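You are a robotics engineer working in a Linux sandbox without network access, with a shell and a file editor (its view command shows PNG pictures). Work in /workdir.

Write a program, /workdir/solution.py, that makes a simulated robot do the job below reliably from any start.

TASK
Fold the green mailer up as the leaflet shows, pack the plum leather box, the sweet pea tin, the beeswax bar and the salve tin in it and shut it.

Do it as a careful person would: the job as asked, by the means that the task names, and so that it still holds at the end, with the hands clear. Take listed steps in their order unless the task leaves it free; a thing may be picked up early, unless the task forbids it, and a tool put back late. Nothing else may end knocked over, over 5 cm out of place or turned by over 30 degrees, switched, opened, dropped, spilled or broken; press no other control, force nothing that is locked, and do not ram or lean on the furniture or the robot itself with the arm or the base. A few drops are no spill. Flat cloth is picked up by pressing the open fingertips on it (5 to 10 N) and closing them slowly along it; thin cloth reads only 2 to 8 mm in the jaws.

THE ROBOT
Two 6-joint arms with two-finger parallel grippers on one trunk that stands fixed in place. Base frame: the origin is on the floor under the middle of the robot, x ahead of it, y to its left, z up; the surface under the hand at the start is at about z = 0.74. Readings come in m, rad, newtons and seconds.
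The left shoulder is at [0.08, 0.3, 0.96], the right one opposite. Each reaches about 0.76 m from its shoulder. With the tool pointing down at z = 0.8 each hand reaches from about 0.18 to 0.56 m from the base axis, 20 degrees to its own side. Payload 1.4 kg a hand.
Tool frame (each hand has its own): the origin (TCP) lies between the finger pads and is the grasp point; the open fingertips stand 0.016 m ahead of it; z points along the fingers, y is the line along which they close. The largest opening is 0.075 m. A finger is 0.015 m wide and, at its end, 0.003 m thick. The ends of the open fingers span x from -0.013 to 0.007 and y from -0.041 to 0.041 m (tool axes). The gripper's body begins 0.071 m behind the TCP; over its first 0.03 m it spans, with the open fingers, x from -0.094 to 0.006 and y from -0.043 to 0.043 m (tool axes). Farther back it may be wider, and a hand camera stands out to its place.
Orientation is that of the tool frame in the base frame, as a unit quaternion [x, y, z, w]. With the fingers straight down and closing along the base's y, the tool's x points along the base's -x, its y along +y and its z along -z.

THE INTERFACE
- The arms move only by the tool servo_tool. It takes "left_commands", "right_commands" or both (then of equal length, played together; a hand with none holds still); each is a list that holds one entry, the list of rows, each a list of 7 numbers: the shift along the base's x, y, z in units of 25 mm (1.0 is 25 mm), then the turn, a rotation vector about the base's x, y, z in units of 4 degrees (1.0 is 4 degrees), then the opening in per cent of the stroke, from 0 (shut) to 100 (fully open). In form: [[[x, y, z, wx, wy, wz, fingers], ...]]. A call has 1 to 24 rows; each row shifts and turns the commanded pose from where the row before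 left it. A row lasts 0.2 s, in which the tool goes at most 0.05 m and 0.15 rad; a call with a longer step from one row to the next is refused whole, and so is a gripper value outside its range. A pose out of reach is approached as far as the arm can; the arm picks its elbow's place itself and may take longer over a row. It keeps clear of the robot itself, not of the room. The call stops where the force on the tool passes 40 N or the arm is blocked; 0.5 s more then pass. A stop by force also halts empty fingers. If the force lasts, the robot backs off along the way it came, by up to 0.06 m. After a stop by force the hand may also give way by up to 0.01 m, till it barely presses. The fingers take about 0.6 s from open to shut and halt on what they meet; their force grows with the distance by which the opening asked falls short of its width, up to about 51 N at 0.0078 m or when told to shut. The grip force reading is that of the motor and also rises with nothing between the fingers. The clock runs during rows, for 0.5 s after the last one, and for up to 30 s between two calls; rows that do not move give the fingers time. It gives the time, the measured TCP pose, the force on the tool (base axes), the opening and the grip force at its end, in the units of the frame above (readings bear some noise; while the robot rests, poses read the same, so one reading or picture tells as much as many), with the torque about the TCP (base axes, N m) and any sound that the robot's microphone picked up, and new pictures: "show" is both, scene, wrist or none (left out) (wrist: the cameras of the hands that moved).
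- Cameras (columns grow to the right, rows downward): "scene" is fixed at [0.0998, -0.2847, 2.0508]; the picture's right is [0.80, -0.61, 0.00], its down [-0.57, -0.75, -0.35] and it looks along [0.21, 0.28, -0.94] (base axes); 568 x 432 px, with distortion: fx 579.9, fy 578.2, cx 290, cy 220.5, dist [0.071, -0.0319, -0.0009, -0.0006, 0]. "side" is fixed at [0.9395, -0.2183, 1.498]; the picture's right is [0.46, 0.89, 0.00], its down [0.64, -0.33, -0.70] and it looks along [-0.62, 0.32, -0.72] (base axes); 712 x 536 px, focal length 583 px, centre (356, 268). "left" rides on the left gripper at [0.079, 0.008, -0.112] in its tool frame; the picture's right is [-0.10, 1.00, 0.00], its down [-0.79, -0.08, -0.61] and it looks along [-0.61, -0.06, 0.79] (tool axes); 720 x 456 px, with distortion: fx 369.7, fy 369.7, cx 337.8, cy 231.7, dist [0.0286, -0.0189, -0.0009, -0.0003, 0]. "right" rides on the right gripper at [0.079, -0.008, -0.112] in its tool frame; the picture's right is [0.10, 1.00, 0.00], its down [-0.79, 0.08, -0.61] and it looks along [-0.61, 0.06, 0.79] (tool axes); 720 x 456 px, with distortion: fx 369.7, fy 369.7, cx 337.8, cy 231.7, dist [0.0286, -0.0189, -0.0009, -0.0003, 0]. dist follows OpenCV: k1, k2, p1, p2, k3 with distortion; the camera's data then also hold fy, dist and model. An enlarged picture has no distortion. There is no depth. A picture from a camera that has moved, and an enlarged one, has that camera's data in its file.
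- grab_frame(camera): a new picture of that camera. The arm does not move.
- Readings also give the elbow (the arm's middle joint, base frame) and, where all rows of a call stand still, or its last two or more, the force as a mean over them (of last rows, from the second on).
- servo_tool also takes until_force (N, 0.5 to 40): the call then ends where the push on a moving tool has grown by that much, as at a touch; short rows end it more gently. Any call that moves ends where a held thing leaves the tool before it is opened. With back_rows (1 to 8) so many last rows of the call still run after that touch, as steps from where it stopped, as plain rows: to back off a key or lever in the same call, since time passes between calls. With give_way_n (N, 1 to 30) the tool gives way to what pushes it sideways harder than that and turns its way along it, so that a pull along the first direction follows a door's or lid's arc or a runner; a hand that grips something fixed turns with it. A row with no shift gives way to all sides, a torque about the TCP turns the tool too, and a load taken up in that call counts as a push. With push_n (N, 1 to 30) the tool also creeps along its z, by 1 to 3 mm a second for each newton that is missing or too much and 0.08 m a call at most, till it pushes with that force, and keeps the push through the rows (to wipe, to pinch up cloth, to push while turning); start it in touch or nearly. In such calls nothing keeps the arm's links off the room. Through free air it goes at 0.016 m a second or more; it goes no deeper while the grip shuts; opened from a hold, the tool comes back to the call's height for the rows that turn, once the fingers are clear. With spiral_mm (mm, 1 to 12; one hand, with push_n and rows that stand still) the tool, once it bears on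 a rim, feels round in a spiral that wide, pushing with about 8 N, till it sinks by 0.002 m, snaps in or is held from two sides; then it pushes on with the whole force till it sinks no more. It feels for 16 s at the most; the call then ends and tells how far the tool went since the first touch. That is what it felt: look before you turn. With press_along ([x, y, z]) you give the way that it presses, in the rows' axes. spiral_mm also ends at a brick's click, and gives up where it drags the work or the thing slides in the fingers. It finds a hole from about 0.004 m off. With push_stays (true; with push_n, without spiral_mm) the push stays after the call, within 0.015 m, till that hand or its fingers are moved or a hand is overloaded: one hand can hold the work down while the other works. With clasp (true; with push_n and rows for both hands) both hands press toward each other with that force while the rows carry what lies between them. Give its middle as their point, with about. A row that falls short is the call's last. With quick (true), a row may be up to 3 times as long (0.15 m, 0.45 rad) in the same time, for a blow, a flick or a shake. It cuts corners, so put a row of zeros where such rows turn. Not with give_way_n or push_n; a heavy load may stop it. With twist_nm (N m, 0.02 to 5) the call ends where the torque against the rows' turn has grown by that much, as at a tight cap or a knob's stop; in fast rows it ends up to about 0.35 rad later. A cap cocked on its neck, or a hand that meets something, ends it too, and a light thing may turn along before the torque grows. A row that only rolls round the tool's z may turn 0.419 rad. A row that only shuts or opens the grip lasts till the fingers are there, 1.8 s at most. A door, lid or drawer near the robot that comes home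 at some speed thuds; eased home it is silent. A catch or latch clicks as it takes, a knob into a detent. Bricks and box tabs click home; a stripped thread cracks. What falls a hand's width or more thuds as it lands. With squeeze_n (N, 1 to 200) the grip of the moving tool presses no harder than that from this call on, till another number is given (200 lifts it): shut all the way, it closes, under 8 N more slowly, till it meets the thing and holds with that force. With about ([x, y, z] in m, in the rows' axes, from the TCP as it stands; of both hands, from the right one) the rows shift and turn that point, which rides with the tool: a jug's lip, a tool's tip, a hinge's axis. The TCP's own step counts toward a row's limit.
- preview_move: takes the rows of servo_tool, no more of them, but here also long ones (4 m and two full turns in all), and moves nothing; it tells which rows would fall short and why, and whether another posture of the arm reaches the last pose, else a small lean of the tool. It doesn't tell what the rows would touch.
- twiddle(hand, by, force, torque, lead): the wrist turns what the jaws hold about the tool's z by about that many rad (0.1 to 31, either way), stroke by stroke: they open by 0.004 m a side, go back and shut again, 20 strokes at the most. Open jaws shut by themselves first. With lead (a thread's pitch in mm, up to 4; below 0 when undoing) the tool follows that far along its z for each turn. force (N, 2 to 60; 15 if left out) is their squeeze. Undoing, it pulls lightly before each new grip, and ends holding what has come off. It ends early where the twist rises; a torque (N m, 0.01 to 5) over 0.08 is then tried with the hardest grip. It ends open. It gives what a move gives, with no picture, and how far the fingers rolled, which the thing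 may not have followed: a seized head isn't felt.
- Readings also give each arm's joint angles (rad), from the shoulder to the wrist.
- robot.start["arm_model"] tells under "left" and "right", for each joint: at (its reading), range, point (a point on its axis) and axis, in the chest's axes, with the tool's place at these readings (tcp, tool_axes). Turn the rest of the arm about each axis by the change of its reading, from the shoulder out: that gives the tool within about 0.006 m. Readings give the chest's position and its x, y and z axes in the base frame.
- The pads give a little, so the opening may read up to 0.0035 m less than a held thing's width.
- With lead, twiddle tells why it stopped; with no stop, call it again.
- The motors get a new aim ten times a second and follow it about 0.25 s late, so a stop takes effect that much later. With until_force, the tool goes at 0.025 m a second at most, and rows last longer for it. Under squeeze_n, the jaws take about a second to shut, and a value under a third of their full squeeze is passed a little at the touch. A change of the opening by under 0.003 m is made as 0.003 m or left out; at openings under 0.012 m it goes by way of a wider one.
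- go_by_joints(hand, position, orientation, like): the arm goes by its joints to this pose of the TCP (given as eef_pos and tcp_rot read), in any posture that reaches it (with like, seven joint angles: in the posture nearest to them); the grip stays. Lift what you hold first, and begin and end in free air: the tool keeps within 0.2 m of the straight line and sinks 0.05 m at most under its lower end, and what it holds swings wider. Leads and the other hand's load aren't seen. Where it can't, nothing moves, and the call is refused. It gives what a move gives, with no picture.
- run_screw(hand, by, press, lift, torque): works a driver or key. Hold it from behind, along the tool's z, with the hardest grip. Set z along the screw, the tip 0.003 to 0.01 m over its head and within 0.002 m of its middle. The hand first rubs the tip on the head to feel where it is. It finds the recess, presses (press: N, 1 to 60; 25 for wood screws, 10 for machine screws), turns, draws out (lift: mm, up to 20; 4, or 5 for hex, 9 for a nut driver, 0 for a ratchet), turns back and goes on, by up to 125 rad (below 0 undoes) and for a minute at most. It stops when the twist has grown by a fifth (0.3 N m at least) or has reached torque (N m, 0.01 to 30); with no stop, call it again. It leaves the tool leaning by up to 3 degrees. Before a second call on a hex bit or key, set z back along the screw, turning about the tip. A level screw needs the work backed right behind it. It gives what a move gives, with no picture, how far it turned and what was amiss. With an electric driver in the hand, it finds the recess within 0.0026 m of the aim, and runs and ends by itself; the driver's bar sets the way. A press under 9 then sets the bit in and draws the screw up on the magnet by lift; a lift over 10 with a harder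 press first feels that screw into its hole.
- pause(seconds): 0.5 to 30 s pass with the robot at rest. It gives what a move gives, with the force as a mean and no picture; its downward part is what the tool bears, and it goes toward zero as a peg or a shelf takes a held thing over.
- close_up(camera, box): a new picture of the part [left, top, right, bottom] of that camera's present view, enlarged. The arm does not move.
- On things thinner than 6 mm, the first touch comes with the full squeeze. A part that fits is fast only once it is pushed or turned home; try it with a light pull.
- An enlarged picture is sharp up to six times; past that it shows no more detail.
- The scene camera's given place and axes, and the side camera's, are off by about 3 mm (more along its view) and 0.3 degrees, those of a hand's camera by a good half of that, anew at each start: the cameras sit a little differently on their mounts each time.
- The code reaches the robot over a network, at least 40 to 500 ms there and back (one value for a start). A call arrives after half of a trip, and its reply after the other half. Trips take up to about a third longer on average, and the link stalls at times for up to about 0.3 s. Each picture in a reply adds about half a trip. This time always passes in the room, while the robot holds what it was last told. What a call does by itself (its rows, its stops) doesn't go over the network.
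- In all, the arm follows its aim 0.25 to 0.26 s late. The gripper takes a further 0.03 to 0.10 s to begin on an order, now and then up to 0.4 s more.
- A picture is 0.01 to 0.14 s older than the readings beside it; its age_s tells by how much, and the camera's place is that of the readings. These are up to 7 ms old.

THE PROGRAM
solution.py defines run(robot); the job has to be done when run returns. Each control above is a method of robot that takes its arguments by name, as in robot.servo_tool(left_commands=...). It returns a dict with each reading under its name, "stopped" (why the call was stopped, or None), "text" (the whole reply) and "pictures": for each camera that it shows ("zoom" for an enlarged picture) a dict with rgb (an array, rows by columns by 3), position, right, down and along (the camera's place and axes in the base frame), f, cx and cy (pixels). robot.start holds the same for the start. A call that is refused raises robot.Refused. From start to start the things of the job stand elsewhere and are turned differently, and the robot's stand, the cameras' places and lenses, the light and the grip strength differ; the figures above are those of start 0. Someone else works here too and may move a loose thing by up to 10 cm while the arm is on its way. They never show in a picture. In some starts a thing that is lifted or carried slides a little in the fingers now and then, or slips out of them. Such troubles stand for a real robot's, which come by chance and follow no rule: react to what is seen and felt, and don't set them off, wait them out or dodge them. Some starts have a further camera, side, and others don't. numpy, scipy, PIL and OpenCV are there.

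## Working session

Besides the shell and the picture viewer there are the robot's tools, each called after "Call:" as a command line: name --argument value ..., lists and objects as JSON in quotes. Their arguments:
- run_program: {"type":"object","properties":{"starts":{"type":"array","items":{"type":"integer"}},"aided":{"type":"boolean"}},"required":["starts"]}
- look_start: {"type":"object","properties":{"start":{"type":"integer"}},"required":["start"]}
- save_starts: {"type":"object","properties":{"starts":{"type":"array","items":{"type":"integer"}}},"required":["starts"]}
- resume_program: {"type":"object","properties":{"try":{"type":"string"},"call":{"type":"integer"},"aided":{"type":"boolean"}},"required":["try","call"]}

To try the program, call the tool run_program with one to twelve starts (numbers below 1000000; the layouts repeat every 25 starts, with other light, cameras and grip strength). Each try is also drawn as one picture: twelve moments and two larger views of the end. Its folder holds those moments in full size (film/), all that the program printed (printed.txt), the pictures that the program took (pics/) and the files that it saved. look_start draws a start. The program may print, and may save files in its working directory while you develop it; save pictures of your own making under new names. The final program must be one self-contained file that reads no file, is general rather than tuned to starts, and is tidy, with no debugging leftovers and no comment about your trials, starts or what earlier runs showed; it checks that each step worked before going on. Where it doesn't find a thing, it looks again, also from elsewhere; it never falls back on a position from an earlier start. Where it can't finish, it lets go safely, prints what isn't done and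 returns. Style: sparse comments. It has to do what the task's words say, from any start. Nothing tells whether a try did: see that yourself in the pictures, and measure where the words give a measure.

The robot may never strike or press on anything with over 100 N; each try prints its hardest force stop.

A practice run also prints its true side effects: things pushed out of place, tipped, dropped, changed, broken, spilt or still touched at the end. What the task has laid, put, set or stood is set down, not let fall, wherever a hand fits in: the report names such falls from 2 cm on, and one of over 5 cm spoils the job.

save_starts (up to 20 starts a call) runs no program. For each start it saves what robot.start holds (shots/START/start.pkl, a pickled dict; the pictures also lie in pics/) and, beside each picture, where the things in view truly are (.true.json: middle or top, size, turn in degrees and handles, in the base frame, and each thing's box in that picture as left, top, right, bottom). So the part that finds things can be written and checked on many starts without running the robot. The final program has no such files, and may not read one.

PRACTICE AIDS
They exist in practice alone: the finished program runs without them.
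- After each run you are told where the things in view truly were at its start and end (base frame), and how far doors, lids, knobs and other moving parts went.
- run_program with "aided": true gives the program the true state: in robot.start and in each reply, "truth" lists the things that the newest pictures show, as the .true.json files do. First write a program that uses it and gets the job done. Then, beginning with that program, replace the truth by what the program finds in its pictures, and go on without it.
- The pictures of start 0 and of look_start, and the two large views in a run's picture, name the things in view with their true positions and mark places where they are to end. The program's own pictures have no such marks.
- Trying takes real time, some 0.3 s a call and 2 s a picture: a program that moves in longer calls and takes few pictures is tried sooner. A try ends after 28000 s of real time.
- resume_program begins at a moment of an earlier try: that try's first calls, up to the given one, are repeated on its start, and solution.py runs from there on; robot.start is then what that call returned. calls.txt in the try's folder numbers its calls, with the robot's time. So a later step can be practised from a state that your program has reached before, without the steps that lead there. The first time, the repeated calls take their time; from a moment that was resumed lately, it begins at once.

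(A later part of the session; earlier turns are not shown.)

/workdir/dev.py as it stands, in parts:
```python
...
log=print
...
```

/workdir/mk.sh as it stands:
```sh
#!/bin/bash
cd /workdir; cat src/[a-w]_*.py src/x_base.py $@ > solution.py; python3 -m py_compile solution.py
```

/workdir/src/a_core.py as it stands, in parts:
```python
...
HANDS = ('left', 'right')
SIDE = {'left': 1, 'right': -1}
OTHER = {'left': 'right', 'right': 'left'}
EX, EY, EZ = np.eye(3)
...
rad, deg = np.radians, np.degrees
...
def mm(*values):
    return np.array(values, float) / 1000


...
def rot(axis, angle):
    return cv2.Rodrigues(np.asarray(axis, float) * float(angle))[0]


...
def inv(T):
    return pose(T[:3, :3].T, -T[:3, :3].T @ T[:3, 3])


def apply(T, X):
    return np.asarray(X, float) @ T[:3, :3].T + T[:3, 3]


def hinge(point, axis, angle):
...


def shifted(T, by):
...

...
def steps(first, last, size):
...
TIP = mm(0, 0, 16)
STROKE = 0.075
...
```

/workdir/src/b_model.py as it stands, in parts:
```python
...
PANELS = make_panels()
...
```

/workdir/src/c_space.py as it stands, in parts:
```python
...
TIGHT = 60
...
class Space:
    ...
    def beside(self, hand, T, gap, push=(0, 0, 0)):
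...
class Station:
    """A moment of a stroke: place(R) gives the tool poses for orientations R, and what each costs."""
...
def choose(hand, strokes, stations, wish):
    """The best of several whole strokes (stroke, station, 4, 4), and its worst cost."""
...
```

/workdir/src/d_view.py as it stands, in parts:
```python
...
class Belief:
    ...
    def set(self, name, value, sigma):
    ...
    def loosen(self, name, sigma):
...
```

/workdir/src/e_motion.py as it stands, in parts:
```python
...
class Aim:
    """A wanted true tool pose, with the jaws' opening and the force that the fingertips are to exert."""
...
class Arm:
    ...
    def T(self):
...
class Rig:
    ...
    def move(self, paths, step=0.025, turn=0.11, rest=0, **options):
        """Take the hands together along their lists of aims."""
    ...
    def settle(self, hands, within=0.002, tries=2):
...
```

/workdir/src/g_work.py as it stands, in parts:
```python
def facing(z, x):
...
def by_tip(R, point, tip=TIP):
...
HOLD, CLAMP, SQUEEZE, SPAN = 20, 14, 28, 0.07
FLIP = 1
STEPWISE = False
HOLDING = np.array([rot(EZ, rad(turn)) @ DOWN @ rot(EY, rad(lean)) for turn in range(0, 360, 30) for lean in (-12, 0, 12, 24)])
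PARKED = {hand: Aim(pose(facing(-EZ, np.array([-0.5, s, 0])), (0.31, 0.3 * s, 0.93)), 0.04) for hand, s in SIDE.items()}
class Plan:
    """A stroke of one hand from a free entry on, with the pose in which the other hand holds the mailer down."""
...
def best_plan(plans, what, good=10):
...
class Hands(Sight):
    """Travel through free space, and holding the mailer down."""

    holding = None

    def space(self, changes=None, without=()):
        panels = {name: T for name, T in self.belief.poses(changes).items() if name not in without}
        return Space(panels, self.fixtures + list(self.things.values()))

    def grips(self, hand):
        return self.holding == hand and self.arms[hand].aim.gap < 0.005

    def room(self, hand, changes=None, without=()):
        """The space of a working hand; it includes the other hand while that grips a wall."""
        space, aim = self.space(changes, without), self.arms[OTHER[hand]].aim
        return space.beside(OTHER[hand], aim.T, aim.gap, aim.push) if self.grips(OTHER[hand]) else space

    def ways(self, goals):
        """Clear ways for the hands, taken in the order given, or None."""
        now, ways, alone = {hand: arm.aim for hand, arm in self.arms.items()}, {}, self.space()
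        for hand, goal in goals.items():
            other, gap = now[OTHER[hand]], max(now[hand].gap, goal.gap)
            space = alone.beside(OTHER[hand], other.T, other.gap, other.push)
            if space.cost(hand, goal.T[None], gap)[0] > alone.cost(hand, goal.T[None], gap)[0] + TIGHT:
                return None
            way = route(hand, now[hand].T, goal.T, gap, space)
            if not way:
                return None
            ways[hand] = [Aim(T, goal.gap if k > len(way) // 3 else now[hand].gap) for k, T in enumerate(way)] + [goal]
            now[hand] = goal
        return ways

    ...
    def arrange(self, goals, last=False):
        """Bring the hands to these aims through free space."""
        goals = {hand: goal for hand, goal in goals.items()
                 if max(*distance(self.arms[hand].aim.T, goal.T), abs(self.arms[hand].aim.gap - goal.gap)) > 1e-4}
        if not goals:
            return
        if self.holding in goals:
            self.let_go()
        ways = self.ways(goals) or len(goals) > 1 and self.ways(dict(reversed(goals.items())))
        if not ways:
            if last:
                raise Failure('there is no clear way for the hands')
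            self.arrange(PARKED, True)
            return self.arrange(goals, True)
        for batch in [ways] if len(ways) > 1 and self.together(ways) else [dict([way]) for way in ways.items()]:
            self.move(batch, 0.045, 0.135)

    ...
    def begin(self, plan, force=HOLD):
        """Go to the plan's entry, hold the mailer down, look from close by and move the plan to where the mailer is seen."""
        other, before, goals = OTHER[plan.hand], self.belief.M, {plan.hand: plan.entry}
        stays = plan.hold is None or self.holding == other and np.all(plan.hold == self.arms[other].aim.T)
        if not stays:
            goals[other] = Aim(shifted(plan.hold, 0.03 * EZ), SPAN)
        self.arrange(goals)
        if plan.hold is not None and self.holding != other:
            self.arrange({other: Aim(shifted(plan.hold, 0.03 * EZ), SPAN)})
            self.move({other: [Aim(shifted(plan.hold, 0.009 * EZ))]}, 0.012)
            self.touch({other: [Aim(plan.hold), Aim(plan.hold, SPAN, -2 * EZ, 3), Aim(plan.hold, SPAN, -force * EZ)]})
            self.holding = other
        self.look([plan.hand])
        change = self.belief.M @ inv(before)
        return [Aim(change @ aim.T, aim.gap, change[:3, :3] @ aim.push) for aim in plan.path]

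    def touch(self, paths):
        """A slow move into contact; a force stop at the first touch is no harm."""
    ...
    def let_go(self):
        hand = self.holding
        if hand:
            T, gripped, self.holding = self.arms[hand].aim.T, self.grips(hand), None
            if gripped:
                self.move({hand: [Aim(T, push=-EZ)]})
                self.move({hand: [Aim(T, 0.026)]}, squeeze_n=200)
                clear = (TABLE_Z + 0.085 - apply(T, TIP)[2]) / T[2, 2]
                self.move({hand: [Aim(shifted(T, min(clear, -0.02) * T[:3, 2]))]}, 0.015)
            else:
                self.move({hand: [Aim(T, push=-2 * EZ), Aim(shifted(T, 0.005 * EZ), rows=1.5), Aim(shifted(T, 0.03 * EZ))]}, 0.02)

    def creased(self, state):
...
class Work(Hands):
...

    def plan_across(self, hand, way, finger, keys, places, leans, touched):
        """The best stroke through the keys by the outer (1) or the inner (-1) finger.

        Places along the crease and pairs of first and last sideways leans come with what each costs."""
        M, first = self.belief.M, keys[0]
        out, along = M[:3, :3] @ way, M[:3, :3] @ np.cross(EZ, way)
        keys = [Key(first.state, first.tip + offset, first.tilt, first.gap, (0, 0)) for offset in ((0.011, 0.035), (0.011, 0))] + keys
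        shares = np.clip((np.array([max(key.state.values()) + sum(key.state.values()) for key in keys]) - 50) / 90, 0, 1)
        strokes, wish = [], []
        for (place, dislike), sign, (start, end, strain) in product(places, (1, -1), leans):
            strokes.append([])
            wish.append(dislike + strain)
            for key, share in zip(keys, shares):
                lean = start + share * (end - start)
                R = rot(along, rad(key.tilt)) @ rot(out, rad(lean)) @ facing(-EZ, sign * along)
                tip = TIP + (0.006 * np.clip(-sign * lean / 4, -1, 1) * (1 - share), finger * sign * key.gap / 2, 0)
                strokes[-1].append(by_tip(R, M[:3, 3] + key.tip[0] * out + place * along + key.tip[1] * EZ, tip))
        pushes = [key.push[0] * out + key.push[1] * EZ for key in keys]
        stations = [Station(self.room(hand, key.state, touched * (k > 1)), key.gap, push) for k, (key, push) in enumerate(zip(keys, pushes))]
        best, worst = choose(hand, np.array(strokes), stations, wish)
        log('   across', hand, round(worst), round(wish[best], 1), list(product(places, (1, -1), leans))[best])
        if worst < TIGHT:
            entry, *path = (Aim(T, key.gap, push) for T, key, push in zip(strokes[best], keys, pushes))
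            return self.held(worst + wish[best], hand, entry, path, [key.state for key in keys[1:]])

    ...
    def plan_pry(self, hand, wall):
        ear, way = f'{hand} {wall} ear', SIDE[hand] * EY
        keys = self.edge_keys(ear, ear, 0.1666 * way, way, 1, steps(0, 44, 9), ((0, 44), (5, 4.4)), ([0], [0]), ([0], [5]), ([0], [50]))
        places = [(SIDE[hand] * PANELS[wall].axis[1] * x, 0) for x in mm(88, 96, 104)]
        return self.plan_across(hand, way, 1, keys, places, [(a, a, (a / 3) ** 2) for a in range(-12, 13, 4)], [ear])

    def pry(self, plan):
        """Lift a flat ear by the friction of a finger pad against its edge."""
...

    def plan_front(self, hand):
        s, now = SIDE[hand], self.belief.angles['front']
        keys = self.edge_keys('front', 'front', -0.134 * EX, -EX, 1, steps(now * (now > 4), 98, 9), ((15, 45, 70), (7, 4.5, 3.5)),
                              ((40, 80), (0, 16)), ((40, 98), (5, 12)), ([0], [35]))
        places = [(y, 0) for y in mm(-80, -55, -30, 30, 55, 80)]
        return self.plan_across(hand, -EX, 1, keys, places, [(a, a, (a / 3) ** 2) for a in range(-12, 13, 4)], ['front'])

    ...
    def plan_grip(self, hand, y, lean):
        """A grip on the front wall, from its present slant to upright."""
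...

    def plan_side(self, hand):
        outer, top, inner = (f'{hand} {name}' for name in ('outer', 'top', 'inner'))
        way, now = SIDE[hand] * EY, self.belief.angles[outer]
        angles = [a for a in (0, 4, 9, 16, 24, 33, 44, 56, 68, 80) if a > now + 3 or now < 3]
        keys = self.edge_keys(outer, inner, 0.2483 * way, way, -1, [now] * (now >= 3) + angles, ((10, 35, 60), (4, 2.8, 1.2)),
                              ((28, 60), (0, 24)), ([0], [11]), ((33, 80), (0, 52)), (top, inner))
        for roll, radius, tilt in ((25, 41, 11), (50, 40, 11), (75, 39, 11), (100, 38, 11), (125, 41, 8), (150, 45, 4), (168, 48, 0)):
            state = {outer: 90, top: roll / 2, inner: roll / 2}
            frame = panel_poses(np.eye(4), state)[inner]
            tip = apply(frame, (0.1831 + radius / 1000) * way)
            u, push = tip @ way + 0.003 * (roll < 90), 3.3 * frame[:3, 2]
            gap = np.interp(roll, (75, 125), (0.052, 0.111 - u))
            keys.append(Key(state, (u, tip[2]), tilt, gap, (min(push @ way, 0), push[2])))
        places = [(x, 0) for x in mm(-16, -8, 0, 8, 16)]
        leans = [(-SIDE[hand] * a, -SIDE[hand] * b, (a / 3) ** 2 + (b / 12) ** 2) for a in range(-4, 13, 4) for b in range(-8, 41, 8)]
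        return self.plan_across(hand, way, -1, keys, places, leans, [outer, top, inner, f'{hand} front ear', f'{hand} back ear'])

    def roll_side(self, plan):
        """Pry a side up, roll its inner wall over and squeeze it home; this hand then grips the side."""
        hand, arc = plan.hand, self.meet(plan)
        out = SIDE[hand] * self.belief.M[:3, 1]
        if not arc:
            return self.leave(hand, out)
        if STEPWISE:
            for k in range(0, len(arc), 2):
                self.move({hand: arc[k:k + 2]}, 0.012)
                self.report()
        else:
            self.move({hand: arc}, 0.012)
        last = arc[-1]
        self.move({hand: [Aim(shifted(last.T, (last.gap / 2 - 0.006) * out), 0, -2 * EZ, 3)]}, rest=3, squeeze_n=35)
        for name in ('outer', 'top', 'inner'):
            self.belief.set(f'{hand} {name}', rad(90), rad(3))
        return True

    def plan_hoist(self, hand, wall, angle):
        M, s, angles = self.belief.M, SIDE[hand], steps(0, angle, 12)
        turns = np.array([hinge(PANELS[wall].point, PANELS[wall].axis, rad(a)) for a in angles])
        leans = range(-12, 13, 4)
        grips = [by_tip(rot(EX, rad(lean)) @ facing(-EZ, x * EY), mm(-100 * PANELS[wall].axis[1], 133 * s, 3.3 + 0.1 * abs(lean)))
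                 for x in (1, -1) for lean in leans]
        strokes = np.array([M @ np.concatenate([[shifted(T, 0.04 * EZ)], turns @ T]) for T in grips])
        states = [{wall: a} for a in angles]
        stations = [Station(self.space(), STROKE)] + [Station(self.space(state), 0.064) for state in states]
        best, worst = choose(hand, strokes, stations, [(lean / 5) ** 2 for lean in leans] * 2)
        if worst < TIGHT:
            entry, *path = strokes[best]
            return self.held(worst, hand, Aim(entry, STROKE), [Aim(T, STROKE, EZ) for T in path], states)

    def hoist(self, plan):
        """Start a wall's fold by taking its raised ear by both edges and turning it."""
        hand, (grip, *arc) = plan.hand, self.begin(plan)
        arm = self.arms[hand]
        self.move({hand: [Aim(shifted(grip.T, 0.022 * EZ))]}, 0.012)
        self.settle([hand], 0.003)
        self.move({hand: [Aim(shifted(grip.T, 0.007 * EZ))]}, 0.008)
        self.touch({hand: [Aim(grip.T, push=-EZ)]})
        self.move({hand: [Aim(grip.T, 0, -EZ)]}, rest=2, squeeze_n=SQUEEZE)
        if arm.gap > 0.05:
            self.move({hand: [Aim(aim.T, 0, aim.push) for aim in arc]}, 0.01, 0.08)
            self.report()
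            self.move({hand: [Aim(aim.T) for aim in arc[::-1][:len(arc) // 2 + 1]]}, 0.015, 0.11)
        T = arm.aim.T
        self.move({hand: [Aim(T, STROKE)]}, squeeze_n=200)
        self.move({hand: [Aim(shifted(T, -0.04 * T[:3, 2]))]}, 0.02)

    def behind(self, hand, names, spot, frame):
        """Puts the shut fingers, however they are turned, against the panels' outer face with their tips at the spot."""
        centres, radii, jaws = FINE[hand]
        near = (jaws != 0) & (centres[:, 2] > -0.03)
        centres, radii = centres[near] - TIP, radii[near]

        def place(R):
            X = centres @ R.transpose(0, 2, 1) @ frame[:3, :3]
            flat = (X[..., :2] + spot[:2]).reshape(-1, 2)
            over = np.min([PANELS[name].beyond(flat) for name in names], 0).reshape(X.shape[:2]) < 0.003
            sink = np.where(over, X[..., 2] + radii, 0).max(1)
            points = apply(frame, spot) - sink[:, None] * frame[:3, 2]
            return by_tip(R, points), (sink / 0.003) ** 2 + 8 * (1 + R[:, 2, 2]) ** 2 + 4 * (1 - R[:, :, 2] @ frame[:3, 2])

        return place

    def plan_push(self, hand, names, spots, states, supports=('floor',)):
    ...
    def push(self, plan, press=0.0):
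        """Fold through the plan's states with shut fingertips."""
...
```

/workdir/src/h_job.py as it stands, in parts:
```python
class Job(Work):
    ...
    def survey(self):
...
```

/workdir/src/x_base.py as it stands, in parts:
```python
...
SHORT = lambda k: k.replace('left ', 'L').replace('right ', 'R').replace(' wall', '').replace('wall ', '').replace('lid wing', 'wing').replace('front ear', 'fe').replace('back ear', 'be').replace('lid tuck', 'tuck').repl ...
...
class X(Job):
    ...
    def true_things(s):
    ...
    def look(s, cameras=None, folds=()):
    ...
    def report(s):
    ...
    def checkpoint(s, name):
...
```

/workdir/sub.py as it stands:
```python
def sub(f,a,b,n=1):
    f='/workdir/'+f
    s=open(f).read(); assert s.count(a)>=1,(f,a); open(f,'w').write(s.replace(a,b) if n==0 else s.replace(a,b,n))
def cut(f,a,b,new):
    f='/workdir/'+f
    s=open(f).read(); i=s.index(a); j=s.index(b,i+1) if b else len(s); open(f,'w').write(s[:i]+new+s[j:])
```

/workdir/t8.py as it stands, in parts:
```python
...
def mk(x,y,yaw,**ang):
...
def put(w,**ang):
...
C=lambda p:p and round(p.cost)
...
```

```bash
cd /workdir
python3 - <<'E'
from sub import *
f='src/g_work.py'
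cut(f,"    def room(self, hand","    def ways(",'''    def room(self, hand, changes=None, without=(), alone=False):
        """The space of a working hand, beside the other one where that grips a wall or is to be parked."""
        other, space = OTHER[hand], self.space(changes, without)
        aim = self.arms[other].aim if self.grips(other) else PARKED[other] if alone else None
        return space.beside(other, aim.T, aim.gap, aim.push) if aim else space

''')
cut(f,"        stays = plan.hold is None or","        self.arrange(goals)",'''        if plan.hold is None:
            if not self.grips(other):
                goals = {other: PARKED[other], **goals}
        elif self.holding != other or np.any(plan.hold != self.arms[other].aim.T):
            goals[other] = Aim(shifted(plan.hold, 0.03 * EZ), SPAN)
''')
cut(f,"                self.move({hand: [Aim(T, push=-EZ)]})","            else:",'''                self.move({hand: [Aim(T, push=-EZ / 2)]})
                self.move({hand: [Aim(T, min(self.arms[hand].gap + 0.024, STROKE))]}, squeeze_n=200)
                self.move({hand: [Aim(shifted(T, -self.depth * T[:3, 2]))]}, 0.015)
''')
sub(f,"    holding = None\n","    holding, depth = None, 0\n")
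cut(f,"    def plan_front(","    def plan_side",'''    def plan_grip(self, hand):
        """A grip on the front wall, from its present slant to upright."""
        M, s, now = self.belief.M, SIDE[hand], self.belief.angles['front']
        axis, angles = (PANELS['front'].point, EY), steps(max(now, min(now + 25, 62)), 91, 12)
        strokes, wish = [], []
        for y, lean in product((45, 60, 75), (8, 16, 24)):
            upright = by_tip(rot(EX, -s * rad(lean)) @ facing(-EZ, s * EY), mm(-66.5, s * y, 41))
            arc = [hinge(*axis, rad(a - 90)) @ upright for a in angles]
            first = by_tip(arc[0][:3, :3], apply(hinge(*axis, rad(now - 90)) @ upright, TIP))
            strokes.append(M @ [shifted(first, -0.05 * first[:3, 2]), first, *arc])
            wish.append(((y - 60) / 10) ** 2 + ((lean - 16) / 5) ** 2)
        stations = [Station(self.room(hand, None, without, True), 0.04) for without in ([], ['front'])]
        stations += [Station(self.space({'front': a}, ['front']), 0, -CLAMP * EZ * (a > 90)) for a in angles]
        best, worst = choose(hand, np.array(strokes), stations, wish)
        log('   grip', hand, round(worst), best)
        if worst < TIGHT:
            entry, first, *arc = strokes[best]
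            return Plan(worst, hand, Aim(entry, 0.04), [Aim(first, 0.04)] + [Aim(T, 0, -3 * EZ) for T in arc])

    def grip_front(self, plan):
        """Grip the front wall and stand it upright; this hand then holds the mailer."""
        hand, (first, shut, *arc) = plan.hand, self.begin(plan)
        self.move({hand: [Aim(shifted(first.T, -0.03 * first.T[:3, 2]))]}, 0.012)
        self.settle([hand], 0.004)
        self.move({hand: [first]}, 0.012)
        self.move({hand: [Aim(first.T, 0.018), Aim(shut.T, 0, -EZ, 3)]}, rest=2, squeeze_n=40)
        self.let_go()
        self.move({hand: arc + [Aim(arc[-1].T, 0, -CLAMP * EZ)]}, 0.008, 0.06)
        self.holding, self.depth = hand, 0.045
        self.belief.set('front', rad(90), rad(3))

''')
cut(f,"    def plan_hoist(","    def behind(",'''    def plan_hoist(self, hand, wall, angle):
        M, s, angles = self.belief.M, SIDE[hand], steps(self.belief.angles[wall], angle, 12)
        turns = np.array([hinge(PANELS[wall].point, PANELS[wall].axis, rad(a)) for a in angles])
        options = list(product((1, -1), range(-8, 49, 8)))
        grips = [by_tip(rot(EX, -s * rad(lean)) @ facing(-EZ, x * EY), mm(-100 * PANELS[wall].axis[1], s * (133 - lean / 6), 3.3 + 0.1 * abs(lean)))
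                 for x, lean in options]
        strokes = np.array([M @ turns[0] @ np.concatenate([[shifted(T, 0.04 * EZ)], inv(turns[0]) @ turns @ T]) for T in grips])
        stations = [Station(self.room(hand, alone=True), STROKE)]
        stations += [Station(self.room(hand, {wall: a}, [f'{hand} {wall} ear'], True), 0.064) for a in angles]
        best, worst = choose(hand, strokes, stations, [(lean / 12) ** 2 for _, lean in options])
        log('   hoist', hand, wall, angle, round(worst), options[best])
        if worst < TIGHT:
            entry, *path = strokes[best]
            return Plan(worst, hand, Aim(entry, STROKE), [Aim(T, STROKE, -1.3 * EZ) for T in path])

    def hoist(self, plan):
        """Start a wall's fold by taking its raised ear by both edges and turning it; returns the way it went."""
        hand, (grip, *arc) = plan.hand, self.begin(plan)
        self.move({hand: [Aim(shifted(grip.T, 0.022 * EZ))]}, 0.012)
        self.settle([hand], 0.003)
        self.move({hand: [Aim(shifted(grip.T, 0.007 * EZ))]}, 0.008)
        self.touch({hand: [Aim(grip.T, push=-EZ)]})
        self.move({hand: [Aim(grip.T, 0, -EZ)]}, rest=2, squeeze_n=SQUEEZE)
        self.holding, self.depth = hand, 0.04
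        if self.arms[hand].gap < 0.05:
            return self.let_go()
        self.move({hand: [Aim(aim.T, 0, aim.push) for aim in arc]}, 0.01, 0.08)
        self.report()
        return arc

''')
sub(f,"\nFLIP = 1","")
sub(f,'''        for name in ('outer', 'top', 'inner'):
            self.belief.set''','''        self.let_go()
        self.holding, self.depth = hand, 0.065
        self.move({hand: [Aim(self.arms[hand].aim.T, 0, -CLAMP * EZ)]})
        for name in ('outer', 'top', 'inner'):
            self.belief.set''')
E
cat > t9.py <<'E'
from t8 import *
dev.log=print
for P in ((.42,0,0),(.45,0,0),(.39,0,0),(.36,0,0),(.42,0,15),(.42,0,-15),(.42,.07,0),(.42,-.07,0)):
    print('==',P)
    w=mk(*P,right_back_ear=15)
    for a in (65,75): w.plan_hoist('right','back',a)
    w=mk(*P,back=82)
    print(C(w.plan_pry('right','front')))
    put(w,right_front_ear=15)
    for a in (70,60,50):
        p=w.plan_hoist('right','front',a)
        if p and p.cost<25: break
    if p:
        w.arms['right'].aim=Aim(p.path[-1].T,0); w.holding='right'; put(w,front=a); w.plan_grip('left')
E
time python3 t9.py | sed 's/np.float64//g' | paste -sd' ' | sed 's/==/\n==/g' | tr -s ' '
```

```text
== (0.42, 0, 0) hoist right back 65 0 (1, 0) hoist right back 75 199 (-1, 0) across right 0 0.0 (((-0.088), 0), -1, (0, 0, 0.0)) plan right 0 0 8.3 [-53. 32. 18.] 8 hoist right front 70 451 (1, 32) hoist right front 60 403 (1, 40) hoist right front 50 0 (-1, 48) grip left 0 4 
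== (0.45, 0, 0) hoist right back 65 0 (1, 0) hoist right back 75 183 (-1, 8) across right 0 0.0 (((-0.088), 0), -1, (0, 0, 0.0)) plan right 0 0 8.3 [-53. 32. 18.] 8 hoist right front 70 840 (-1, -8) hoist right front 60 403 (1, 40) hoist right front 50 109 (-1, 48) 
== (0.39, 0, 0) hoist right back 65 0 (1, 0) hoist right back 75 244 (-1, -8) across right 0 0.0 (((-0.088), 0), -1, (0, 0, 0.0)) plan right 0 0 8.3 [-53. 64. 18.] 8 hoist right front 70 517 (-1, -8) hoist right front 60 125 (-1, 48) hoist right front 50 1 (1, 24) grip left 0 4 
== (0.36, 0, 0) hoist right back 65 0 (-1, 0) hoist right back 75 244 (-1, -8) across right 0 0.0 (((-0.088), 0), -1, (0, 0, 0.0)) plan right 0 0 12.4 [-28. 64. 18.] 12 hoist right front 70 468 (-1, -8) hoist right front 60 3 (-1, 48) grip left 19 4 
== (0.42, 0, 15) hoist right back 65 88 (1, 8) hoist right back 75 293 (-1, 40) across right 0 0.0 (((-0.088), 0), -1, (0, 0, 0.0)) plan right 0 1 6.5 [-50. 64. 19.] 7 hoist right front 70 770 (1, 0) hoist right front 60 472 (-1, 32) hoist right front 50 508 (1, -8) 
== (0.42, 0, -15) hoist right back 65 0 (-1, 0) hoist right back 75 158 (-1, 8) across right 0 0.0 (((-0.088), 0), -1, (0, 0, 0.0)) plan right 0 0 8.3 [-53. 64. 18.] 8 hoist right front 70 334 (-1, 48) hoist right front 60 65 (-1, 48) hoist right front 50 50 (-1, 48) grip left 0 4 
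== (0.42, 0.07, 0) hoist right back 65 0 (-1, 16) hoist right back 75 156 (-1, 8) across right 0 0.0 (((-0.088), 0), -1, (0, 0, 0.0)) plan right 0 0 8.3 [-53. 32. 18.] 8 hoist right front 70 448 (-1, 40) hoist right front 60 167 (-1, 48) hoist right front 50 0 (-1, 48) grip left 0 4 
== (0.42, -0.07, 0) hoist right back 65 0 (-1, 0) hoist right back 75 325 (-1, -8) across right 0 0.0 (((-0.088), 0), -1, (0, 0, 0.0)) plan right 0 0 8.3 [-53. 64. 18.] 8 hoist right front 70 524 (-1, 32) hoist right front 60 404 (1, 40) hoist right front 50 83 (1, 24)
real	0m2.163s
user	0m2.774s
sys	0m0.149s
```

```bash
cd /workdir; python3 - <<'E'
from sub import *
f='src/g_work.py'
sub(f,"def plan_across(self, hand, way, finger, keys, places, leans, touched):","def plan_across(self, hand, way, finger, keys, places, leans, touched, supports=('floor',)):")
sub(f,"[key.state for key in keys[1:]])","[key.state for key in keys[1:]], supports)")
sub(f,"for a in range(-12, 13, 4)], [ear])","for a in range(-12, 13, 4)], [ear], ('floor', wall))")
sub(f,"        log('   across', hand, round(worst), round(wish[best], 1), list(product(places, (1, -1), leans))[best])","        log('   across', hand, round(worst), round(wish[best], 1), str(list(product(places, (1, -1), leans))[best]).replace('np.float64', ''))")
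E
cat > flow.py <<'E'
def after(x,fold,*others):
    x.belief.loosen('place',[.002,.002,.015])
    for o in others: x.belief.loosen(o,rad(4))
    x.look(folds=[fold] if fold else [])
def pry_ear(x,wall,hands=HANDS):
    for k in range(3):
        p=best_plan([x.plan_pry(h,wall) for h in hands],'ear',0); ear=f'{p.hand} {wall} ear'
        x.pry(p); x.creased({ear:40}); after(x,ear)
        if x.belief.angles[ear]>9: break
    x.checkpoint(wall+'pry')
    return p.hand
def s_back(x):
    h=pry_ear(x,'back')
    p=best_plan((x.plan_hoist(h,'back',a) for a in (65,55,45)),'ear',60)
    arc=x.hoist(p)
    x.move({h:[Aim(a.T,0,-EZ/2) for a in arc[::-1][:len(arc)//2+1]]},.015,.11); x.let_go()
    x.creased({'back':55}); after(x,'back',h+' back ear'); x.checkpoint('backhoist')
def s_push(x):
    A=steps(x.belief.angles['back']-1,140,12);S=[{'back':a} for a in A]
    x.push(best_plan((x.plan_push(h,(h+' wing','lid','tuck'),[mm(170,s*(110-30*k),0) for k in np.interp(A,(60,120),(0,1))],S,(OTHER[h]+' outer',OTHER[h]+' inner')) for h,s in SIDE.items()),'lid',40))
    after(x,'back','lid','left back ear','right back ear'); x.checkpoint('back')
def s_front(x):
    x.belief.set('left front ear',rad(15),.01); x.belief.set('right front ear',rad(15),.01)
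    for a in (55,48,41):
        P=[p for p in (x.plan_hoist(h,'front',a) for h in HANDS) if p and p.cost<30]
        if P: break
    x.belief.set('left front ear',0,.01); x.belief.set('right front ear',0,.01)
    h=pry_ear(x,'front',[p.hand for p in P])
    p=best_plan((x.plan_hoist(h,'front',b) for b in (a,a-7,a-14)),'ear',40)
    x.hoist(p); x.belief.set('front',rad(a-4),rad(6)); after(x,'front',h+' front ear'); x.checkpoint('fronthoist')
    x.grip_front(best_plan([x.plan_grip(OTHER[h])],'front')); x.belief.loosen('place',[.006,.006,.03]); after(x,None,h+' front ear'); x.checkpoint('grip')
def s_ears(x):
    h=OTHER[x.holding]
    for wall in ('front','back'):
        e=f'{h} {wall} ear'; S=[{e:a} for a in steps(x.belief.angles[e]-1,150,15)]
        x.push(best_plan([x.plan_push(h,(e,),mm(-104*PANELS[wall].axis[1],SIDE[h]*150,0),S)],e))
        after(x,e,wall); x.checkpoint(SHORT(e))
def s_side(x):
    global STEPWISE
    h=OTHER[x.holding]; STEPWISE=True
    x.roll_side(best_plan([x.plan_side(h)],'side')); STEPWISE=False
    after(x,None,'front','back'); x.checkpoint(h+'side')
E
cat > exp.py <<'E'
@guard
def run(robot):
    x=X(robot); x.true_things()
    x.survey(); x.checkpoint('survey')
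    s_back(x); s_push(x); s_front(x); s_ears(x); s_side(x)
E
./mk.sh flow.py exp.py
```

```text
(no output)
```

Call:
run_program --starts '[16,2,22]' --aided true

```text
start 16: the program ran to its end; ended at 198 s after 146 calls; force stops 0; side effects: gift box right side is still touched; gift box right front ear is still touched; picture: runs/026_start16/film.png
truly, at the start (base frame, m): green mailer middle [0.422, 0.034, 0.741], turned -95.0 degrees; plum leather box middle [0.501, -0.251, 0.749], turned 174.0 degrees; green mailer inside top [0.426, 0.033, 0.743], turned -95.0 degrees; sweet pea tin middle [0.384, 0.361, 0.748], turned 96.0 degrees; beeswax bar middle [0.592, 0.256, 0.748], turned 4.0 degrees; salve tin middle [0.313, -0.167, 0.749], turned -135.0 degrees; green mailer right front ear middle [0.312, -0.092, 0.741], turned to -0.0 degrees (shut 90.0, open 0.0); green mailer right outer wall middle [0.41, -0.108, 0.741], turned to 0.0 degrees (shut 90.0, open 0.0); green mailer right wall top middle [0.407, -0.146, 0.741], turned to 0.0 degrees (shut 90.0, open 0.0); green mailer right inner wall middle [0.404, -0.182, 0.741], turned to 0.0 degrees (shut 90.0, open 0.0); green mailer front wall middle [0.322, 0.042, 0.741], turned to 0.0 degrees (shut 90.0, open 0.0); green mailer left front ear middle [0.335, 0.176, 0.741], turned to -0.0 degrees (shut 90.0, open 0.0); green mailer left outer wall middle [0.434, 0.176, 0.741], turned to 0.0 degrees (shut 90.0, open 0.0); green mailer right back ear middle [0.51, -0.109, 0.741], turned to 0.0 degrees (shut 90.0, open 0.0); green mailer left wall top middle [0.437, 0.213, 0.741], turned to 0.0 degrees (shut 90.0, open 0.0); green mailer left inner wall middle [0.44, 0.25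, 0.741], turned to 0.0 degrees (shut 90.0, open 0.0)
truly, at the end (base frame, m): green mailer middle [0.438, 0.023, 0.742], turned -100.0 degrees; plum leather box middle [0.501, -0.251, 0.749], turned 174.0 degrees; green mailer inside top [0.442, 0.022, 0.743], turned -100.0 degrees; sweet pea tin middle [0.384, 0.361, 0.748], turned 96.0 degrees; beeswax bar middle [0.592, 0.256, 0.748], turned 4.0 degrees; salve tin middle [0.302, -0.167, 0.749], turned -134.0 degrees; green mailer right front ear middle [0.337, -0.093, 0.775], turned to 26.1 degrees (shut 90.0, open 0.0); green mailer right outer wall middle [0.413, -0.117, 0.741], turned to 0.0 degrees (shut 90.0, open 0.0); green mailer right wall top middle [0.406, -0.154, 0.741], turned to -0.0 degrees (shut 90.0, open 0.0); green mailer left front ear middle [0.375, 0.171, 0.766], turned to 1.1 degrees (shut 90.0, open 0.0); green mailer front wall middle [0.35, 0.039, 0.766], turned to 47.3 degrees (shut 90.0, open 0.0); green mailer right inner wall middle [0.399, -0.19, 0.742], turned to 0.2 degrees (shut 90.0, open 0.0); green mailer left outer wall middle [0.463, 0.163, 0.742], turned to 0.0 degrees (shut 90.0, open 0.0); green mailer right back ear middle [0.508, -0.126, 0.759], turned to 12.3 degrees (shut 90.0, open 0.0); green mailer left wall top middle [0.47, 0.2, 0.742], turned to 0.1 degrees (shut 90.0, open 0.0); green mailer left inner wall middle [0.477, 0.236, 0.742], turned to -0.1 degrees (shut 90.0, open 0.0)
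truly, parts that move: green mailer right front ear turns from 90 (shut) to 0 (open) degrees: -0 at the start, -0 to 156.5 on the way, 26.1 at the end; green mailer right outer wall turns from 90 (shut) to 0 (open) degrees: 0 at the start, 0 to 0.3 on the way, 0 at the end; green mailer right wall top turns from 90 (shut) to 0 (open) degrees: 0 at the start, -0.3 to 0.1 on the way, -0 at the end; green mailer right inner wall turns from 90 (shut) to 0 (open) degrees: 0 at the start, -0.4 to 0.2 on the way, 0.2 at the end; green mailer front wall turns from 90 (shut) to 0 (open) degrees: 0 at the start, 0 to 90.8 on the way, 47.3 at the end; green mailer left front ear turns from 90 (shut) to 0 (open) degrees: -0 at the start, -0 to 1.3 on the way, 1.1 at the end; green mailer left outer wall turns from 90 (shut) to 0 (open) degrees: 0 at the start, 0 to 0.2 on the way, 0 at the end; green mailer right back ear turns from 90 (shut) to 0 (open) degrees: 0 at the start, 0 to 39.2 on the way, 12.3 at the end

start 2: the program ran to its end; ended at 187 s after 120 calls; force stops 0; side effects: gift box front is still touched; gift box left front ear is still touched; picture: runs/026_start2/film.png
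truly, at the start (base frame, m): green mailer middle [0.376, 0.053, 0.741], turned -93.0 degrees; plum leather box middle [0.579, -0.196, 0.749], turned 85.0 degrees; green mailer inside top [0.38, 0.053, 0.743], turned -93.0 degrees; sweet pea tin middle [0.381, 0.348, 0.748], turned 174.0 degrees; beeswax bar middle [0.437, 0.411, 0.748], turned 12.0 degrees; salve tin middle [0.448, -0.283, 0.749], turned 20.0 degrees; green mailer right outer wall middle [0.369, -0.089, 0.741], turned to 0.0 degrees (shut 90.0, open 0.0); green mailer right front ear middle [0.27, -0.076, 0.741], turned to -0.0 degrees (shut 90.0, open 0.0); green mailer right wall top middle [0.367, -0.126, 0.741], turned to 0.0 degrees (shut 90.0, open 0.0); green mailer right inner wall middle [0.365, -0.163, 0.741], turned to 0.0 degrees (shut 90.0, open 0.0); green mailer right back ear middle [0.468, -0.087, 0.741], turned to 0.0 degrees (shut 90.0, open 0.0); green mailer front wall middle [0.276, 0.058, 0.741], turned to 0.0 degrees (shut 90.0, open 0.0); green mailer left front ear middle [0.284, 0.193, 0.741], turned to -0.0 degrees (shut 90.0, open 0.0); green mailer left outer wall middle [0.384, 0.196, 0.741], turned to 0.0 degrees (shut 90.0, open 0.0); green mailer left wall top middle [0.386, 0.233, 0.741], turned to 0.0 degrees (shut 90.0, open 0.0); green mailer back wall middle [0.477, 0.048, 0.741], turned to -0.0 degrees (shut 90.0, open 0.0)
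truly, at the end (base frame, m): green mailer middle [0.42, 0.033, 0.742], turned -97.0 degrees; plum leather box middle [0.579, -0.196, 0.749], turned 85.0 degrees; green mailer inside top [0.424, 0.032, 0.744], turned -97.0 degrees; sweet pea tin middle [0.381, 0.348, 0.748], turned 174.0 degrees; beeswax bar middle [0.437, 0.411, 0.748], turned 12.0 degrees; salve tin middle [0.448, -0.283, 0.749], turned 20.0 degrees; green mailer left front ear middle [0.375, 0.172, 0.778], turned to 22.6 degrees (shut 90.0, open 0.0); green mailer front wall middle [0.347, 0.042, 0.776], turned to 77.9 degrees (shut 90.0, open 0.0); green mailer left wall top middle [0.443, 0.211, 0.744], turned to 0.6 degrees (shut 90.0, open 0.0); green mailer left outer wall middle [0.438, 0.174, 0.744], turned to 0.0 degrees (shut 90.0, open 0.0); green mailer left inner wall middle [0.448, 0.247, 0.745], turned to 0.3 degrees (shut 90.0, open 0.0); green mailer right front ear middle [0.33, -0.092, 0.773], turned to 0.2 degrees (shut 90.0, open 0.0); green mailer right outer wall middle [0.401, -0.109, 0.742], turned to 0.6 degrees (shut 90.0, open 0.0); green mailer left back ear middle [0.53, 0.153, 0.764], turned to 16.5 degrees (shut 90.0, open 0.0); green mailer right wall top middle [0.396, -0.146, 0.742], turned to 1.2 degrees (shut 90.0, open 0.0); green mailer back wall middle [0.517, 0.02, 0.755], turned to 22.3 degrees (shut 90.0, open 0.0)
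truly, parts that move: green mailer right outer wall turns from 90 (shut) to 0 (open) degrees: 0 at the start, -0.1 to 2.2 on the way, 0.6 at the end; green mailer right front ear turns from 90 (shut) to 0 (open) degrees: -0 at the start, -0 to 0.2 on the way, 0.2 at the end; green mailer right wall top turns from 90 (shut) to 0 (open) degrees: 0 at the start, 0 to 1.3 on the way, 1.2 at the end; green mailer right inner wall turns from 90 (shut) to 0 (open) degrees: 0 at the start, 0 to 0.2 on the way, 0.2 at the end; green mailer right back ear turns from 90 (shut) to 0 (open) degrees: 0 at the start, 0 to 1.1 on the way, 1.1 at the end; green mailer front wall turns from 90 (shut) to 0 (open) degrees: 0 at the start, 0 to 91.9 on the way, 77.9 at the end; green mailer left front ear turns from 90 (shut) to 0 (open) degrees: -0 at the start, -6.3 to 42.9 on the way, 22.6 at the end; green mailer left outer wall turns from 90 (shut) to 0 (open) degrees: 0 at the start, 0 to 0.6 on the way, 0 at the end

start 22: the program ran to its end; ended at 101 s after 54 calls; force stops 0; side effects: gift box left side is still touched; gift box left inner is still touched; picture: runs/026_start22/film.png
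truly, at the start (base frame, m): green mailer middle [0.38, -0.007, 0.741], turned -89.0 degrees; plum leather box middle [0.399, -0.413, 0.749], turned -32.0 degrees; green mailer inside top [0.384, -0.007, 0.743], turned -89.0 degrees; sweet pea tin middle [0.583, 0.227, 0.748], turned -30.0 degrees; beeswax bar middle [0.361, 0.309, 0.748], turned 30.0 degrees; salve tin middle [0.517, -0.389, 0.749], turned -178.0 degrees; green mailer left front ear middle [0.278, 0.126, 0.741], turned to -0.0 degrees (shut 90.0, open 0.0); green mailer right inner wall middle [0.385, -0.224, 0.741], turned to 0.0 degrees (shut 90.0, open 0.0); green mailer right wall top middle [0.384, -0.187, 0.741], turned to 0.0 degrees (shut 90.0, open 0.0); green mailer left outer wall middle [0.377, 0.135, 0.741], turned to 0.0 degrees (shut 90.0, open 0.0); green mailer right outer wall middle [0.383, -0.15, 0.741], turned to 0.0 degrees (shut 90.0, open 0.0); green mailer right front ear middle [0.284, -0.144, 0.741], turned to -0.0 degrees (shut 90.0, open 0.0); green mailer left wall top middle [0.376, 0.173, 0.741], turned to 0.0 degrees (shut 90.0, open 0.0); green mailer left inner wall middle [0.375, 0.21, 0.741], turned to 0.0 degrees (shut 90.0, open 0.0); green mailer front wall middle [0.28, -0.009, 0.741], turned to 0.0 degrees (shut 90.0, open 0.0); green mailer right back ear middle [0.482, -0.14, 0.741], turned to 0.0 degrees (shut 90.0, open 0.0)
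truly, at the end (base frame, m): green mailer middle [0.377, -0.01, 0.742], turned -88.0 degrees; plum leather box middle [0.399, -0.413, 0.749], turned -32.0 degrees; green mailer inside top [0.381, -0.01, 0.743], turned -88.0 degrees; sweet pea tin middle [0.583, 0.227, 0.748], turned -30.0 degrees; beeswax bar middle [0.361, 0.309, 0.748], turned 30.0 degrees; salve tin middle [0.517, -0.389, 0.749], turned -178.0 degrees; green mailer left wall top middle [0.37, 0.17, 0.741], turned to 0.1 degrees (shut 90.0, open 0.0); green mailer left inner wall middle [0.369, 0.207, 0.741], turned to -0.1 degrees (shut 90.0, open 0.0); green mailer left outer wall middle [0.372, 0.133, 0.741], turned to -0.0 degrees (shut 90.0, open 0.0); green mailer right lid wing middle [0.57, -0.126, 0.796], turned to 1.2 degrees (shut 90.0, open 0.0); green mailer right back ear middle [0.477, -0.141, 0.755], turned to 0.8 degrees (shut 90.0, open 0.0); green mailer left front ear middle [0.273, 0.122, 0.742], turned to 0.7 degrees (shut 90.0, open 0.0); green mailer left back ear middle [0.464, 0.127, 0.764], turned to 19.2 degrees (shut 90.0, open 0.0); green mailer right outer wall middle [0.381, -0.152, 0.742], turned to 0.5 degrees (shut 90.0, open 0.0); green mailer lid middle [0.565, -0.003, 0.795], turned to -0.3 degrees (shut 90.0, open 0.0); green mailer right wall top middle [0.383, -0.189, 0.742], turned to -0.1 degrees (shut 90.0, open 0.0)
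truly, parts that move: green mailer left front ear turns from 90 (shut) to 0 (open) degrees: -0 at the start, -0 to 0.7 on the way, 0.7 at the end; green mailer right inner wall turns from 90 (shut) to 0 (open) degrees: 0 at the start, -0.1 to 0 on the way, -0.1 at the end; green mailer right wall top turns from 90 (shut) to 0 (open) degrees: 0 at the start, -0.1 to 0 on the way, -0.1 at the end; green mailer left outer wall turns from 90 (shut) to 0 (open) degrees: 0 at the start, 0 to 0 on the way, -0 at the end; green mailer right outer wall turns from 90 (shut) to 0 (open) degrees: 0 at the start, 0 to 0.5 on the way, 0.5 at the end; green mailer right front ear turns from 90 (shut) to 0 (open) degrees: -0 at the start, -0 to -0 on the way, 0 at the end; green mailer left wall top turns from 90 (shut) to 0 (open) degrees: 0 at the start, 0 to 0.1 on the way, 0.1 at the end; green mailer left inner wall turns from 90 (shut) to 0 (open) degrees: 0 at the start, -0.1 to 0 on the way, -0.1 at the end
```

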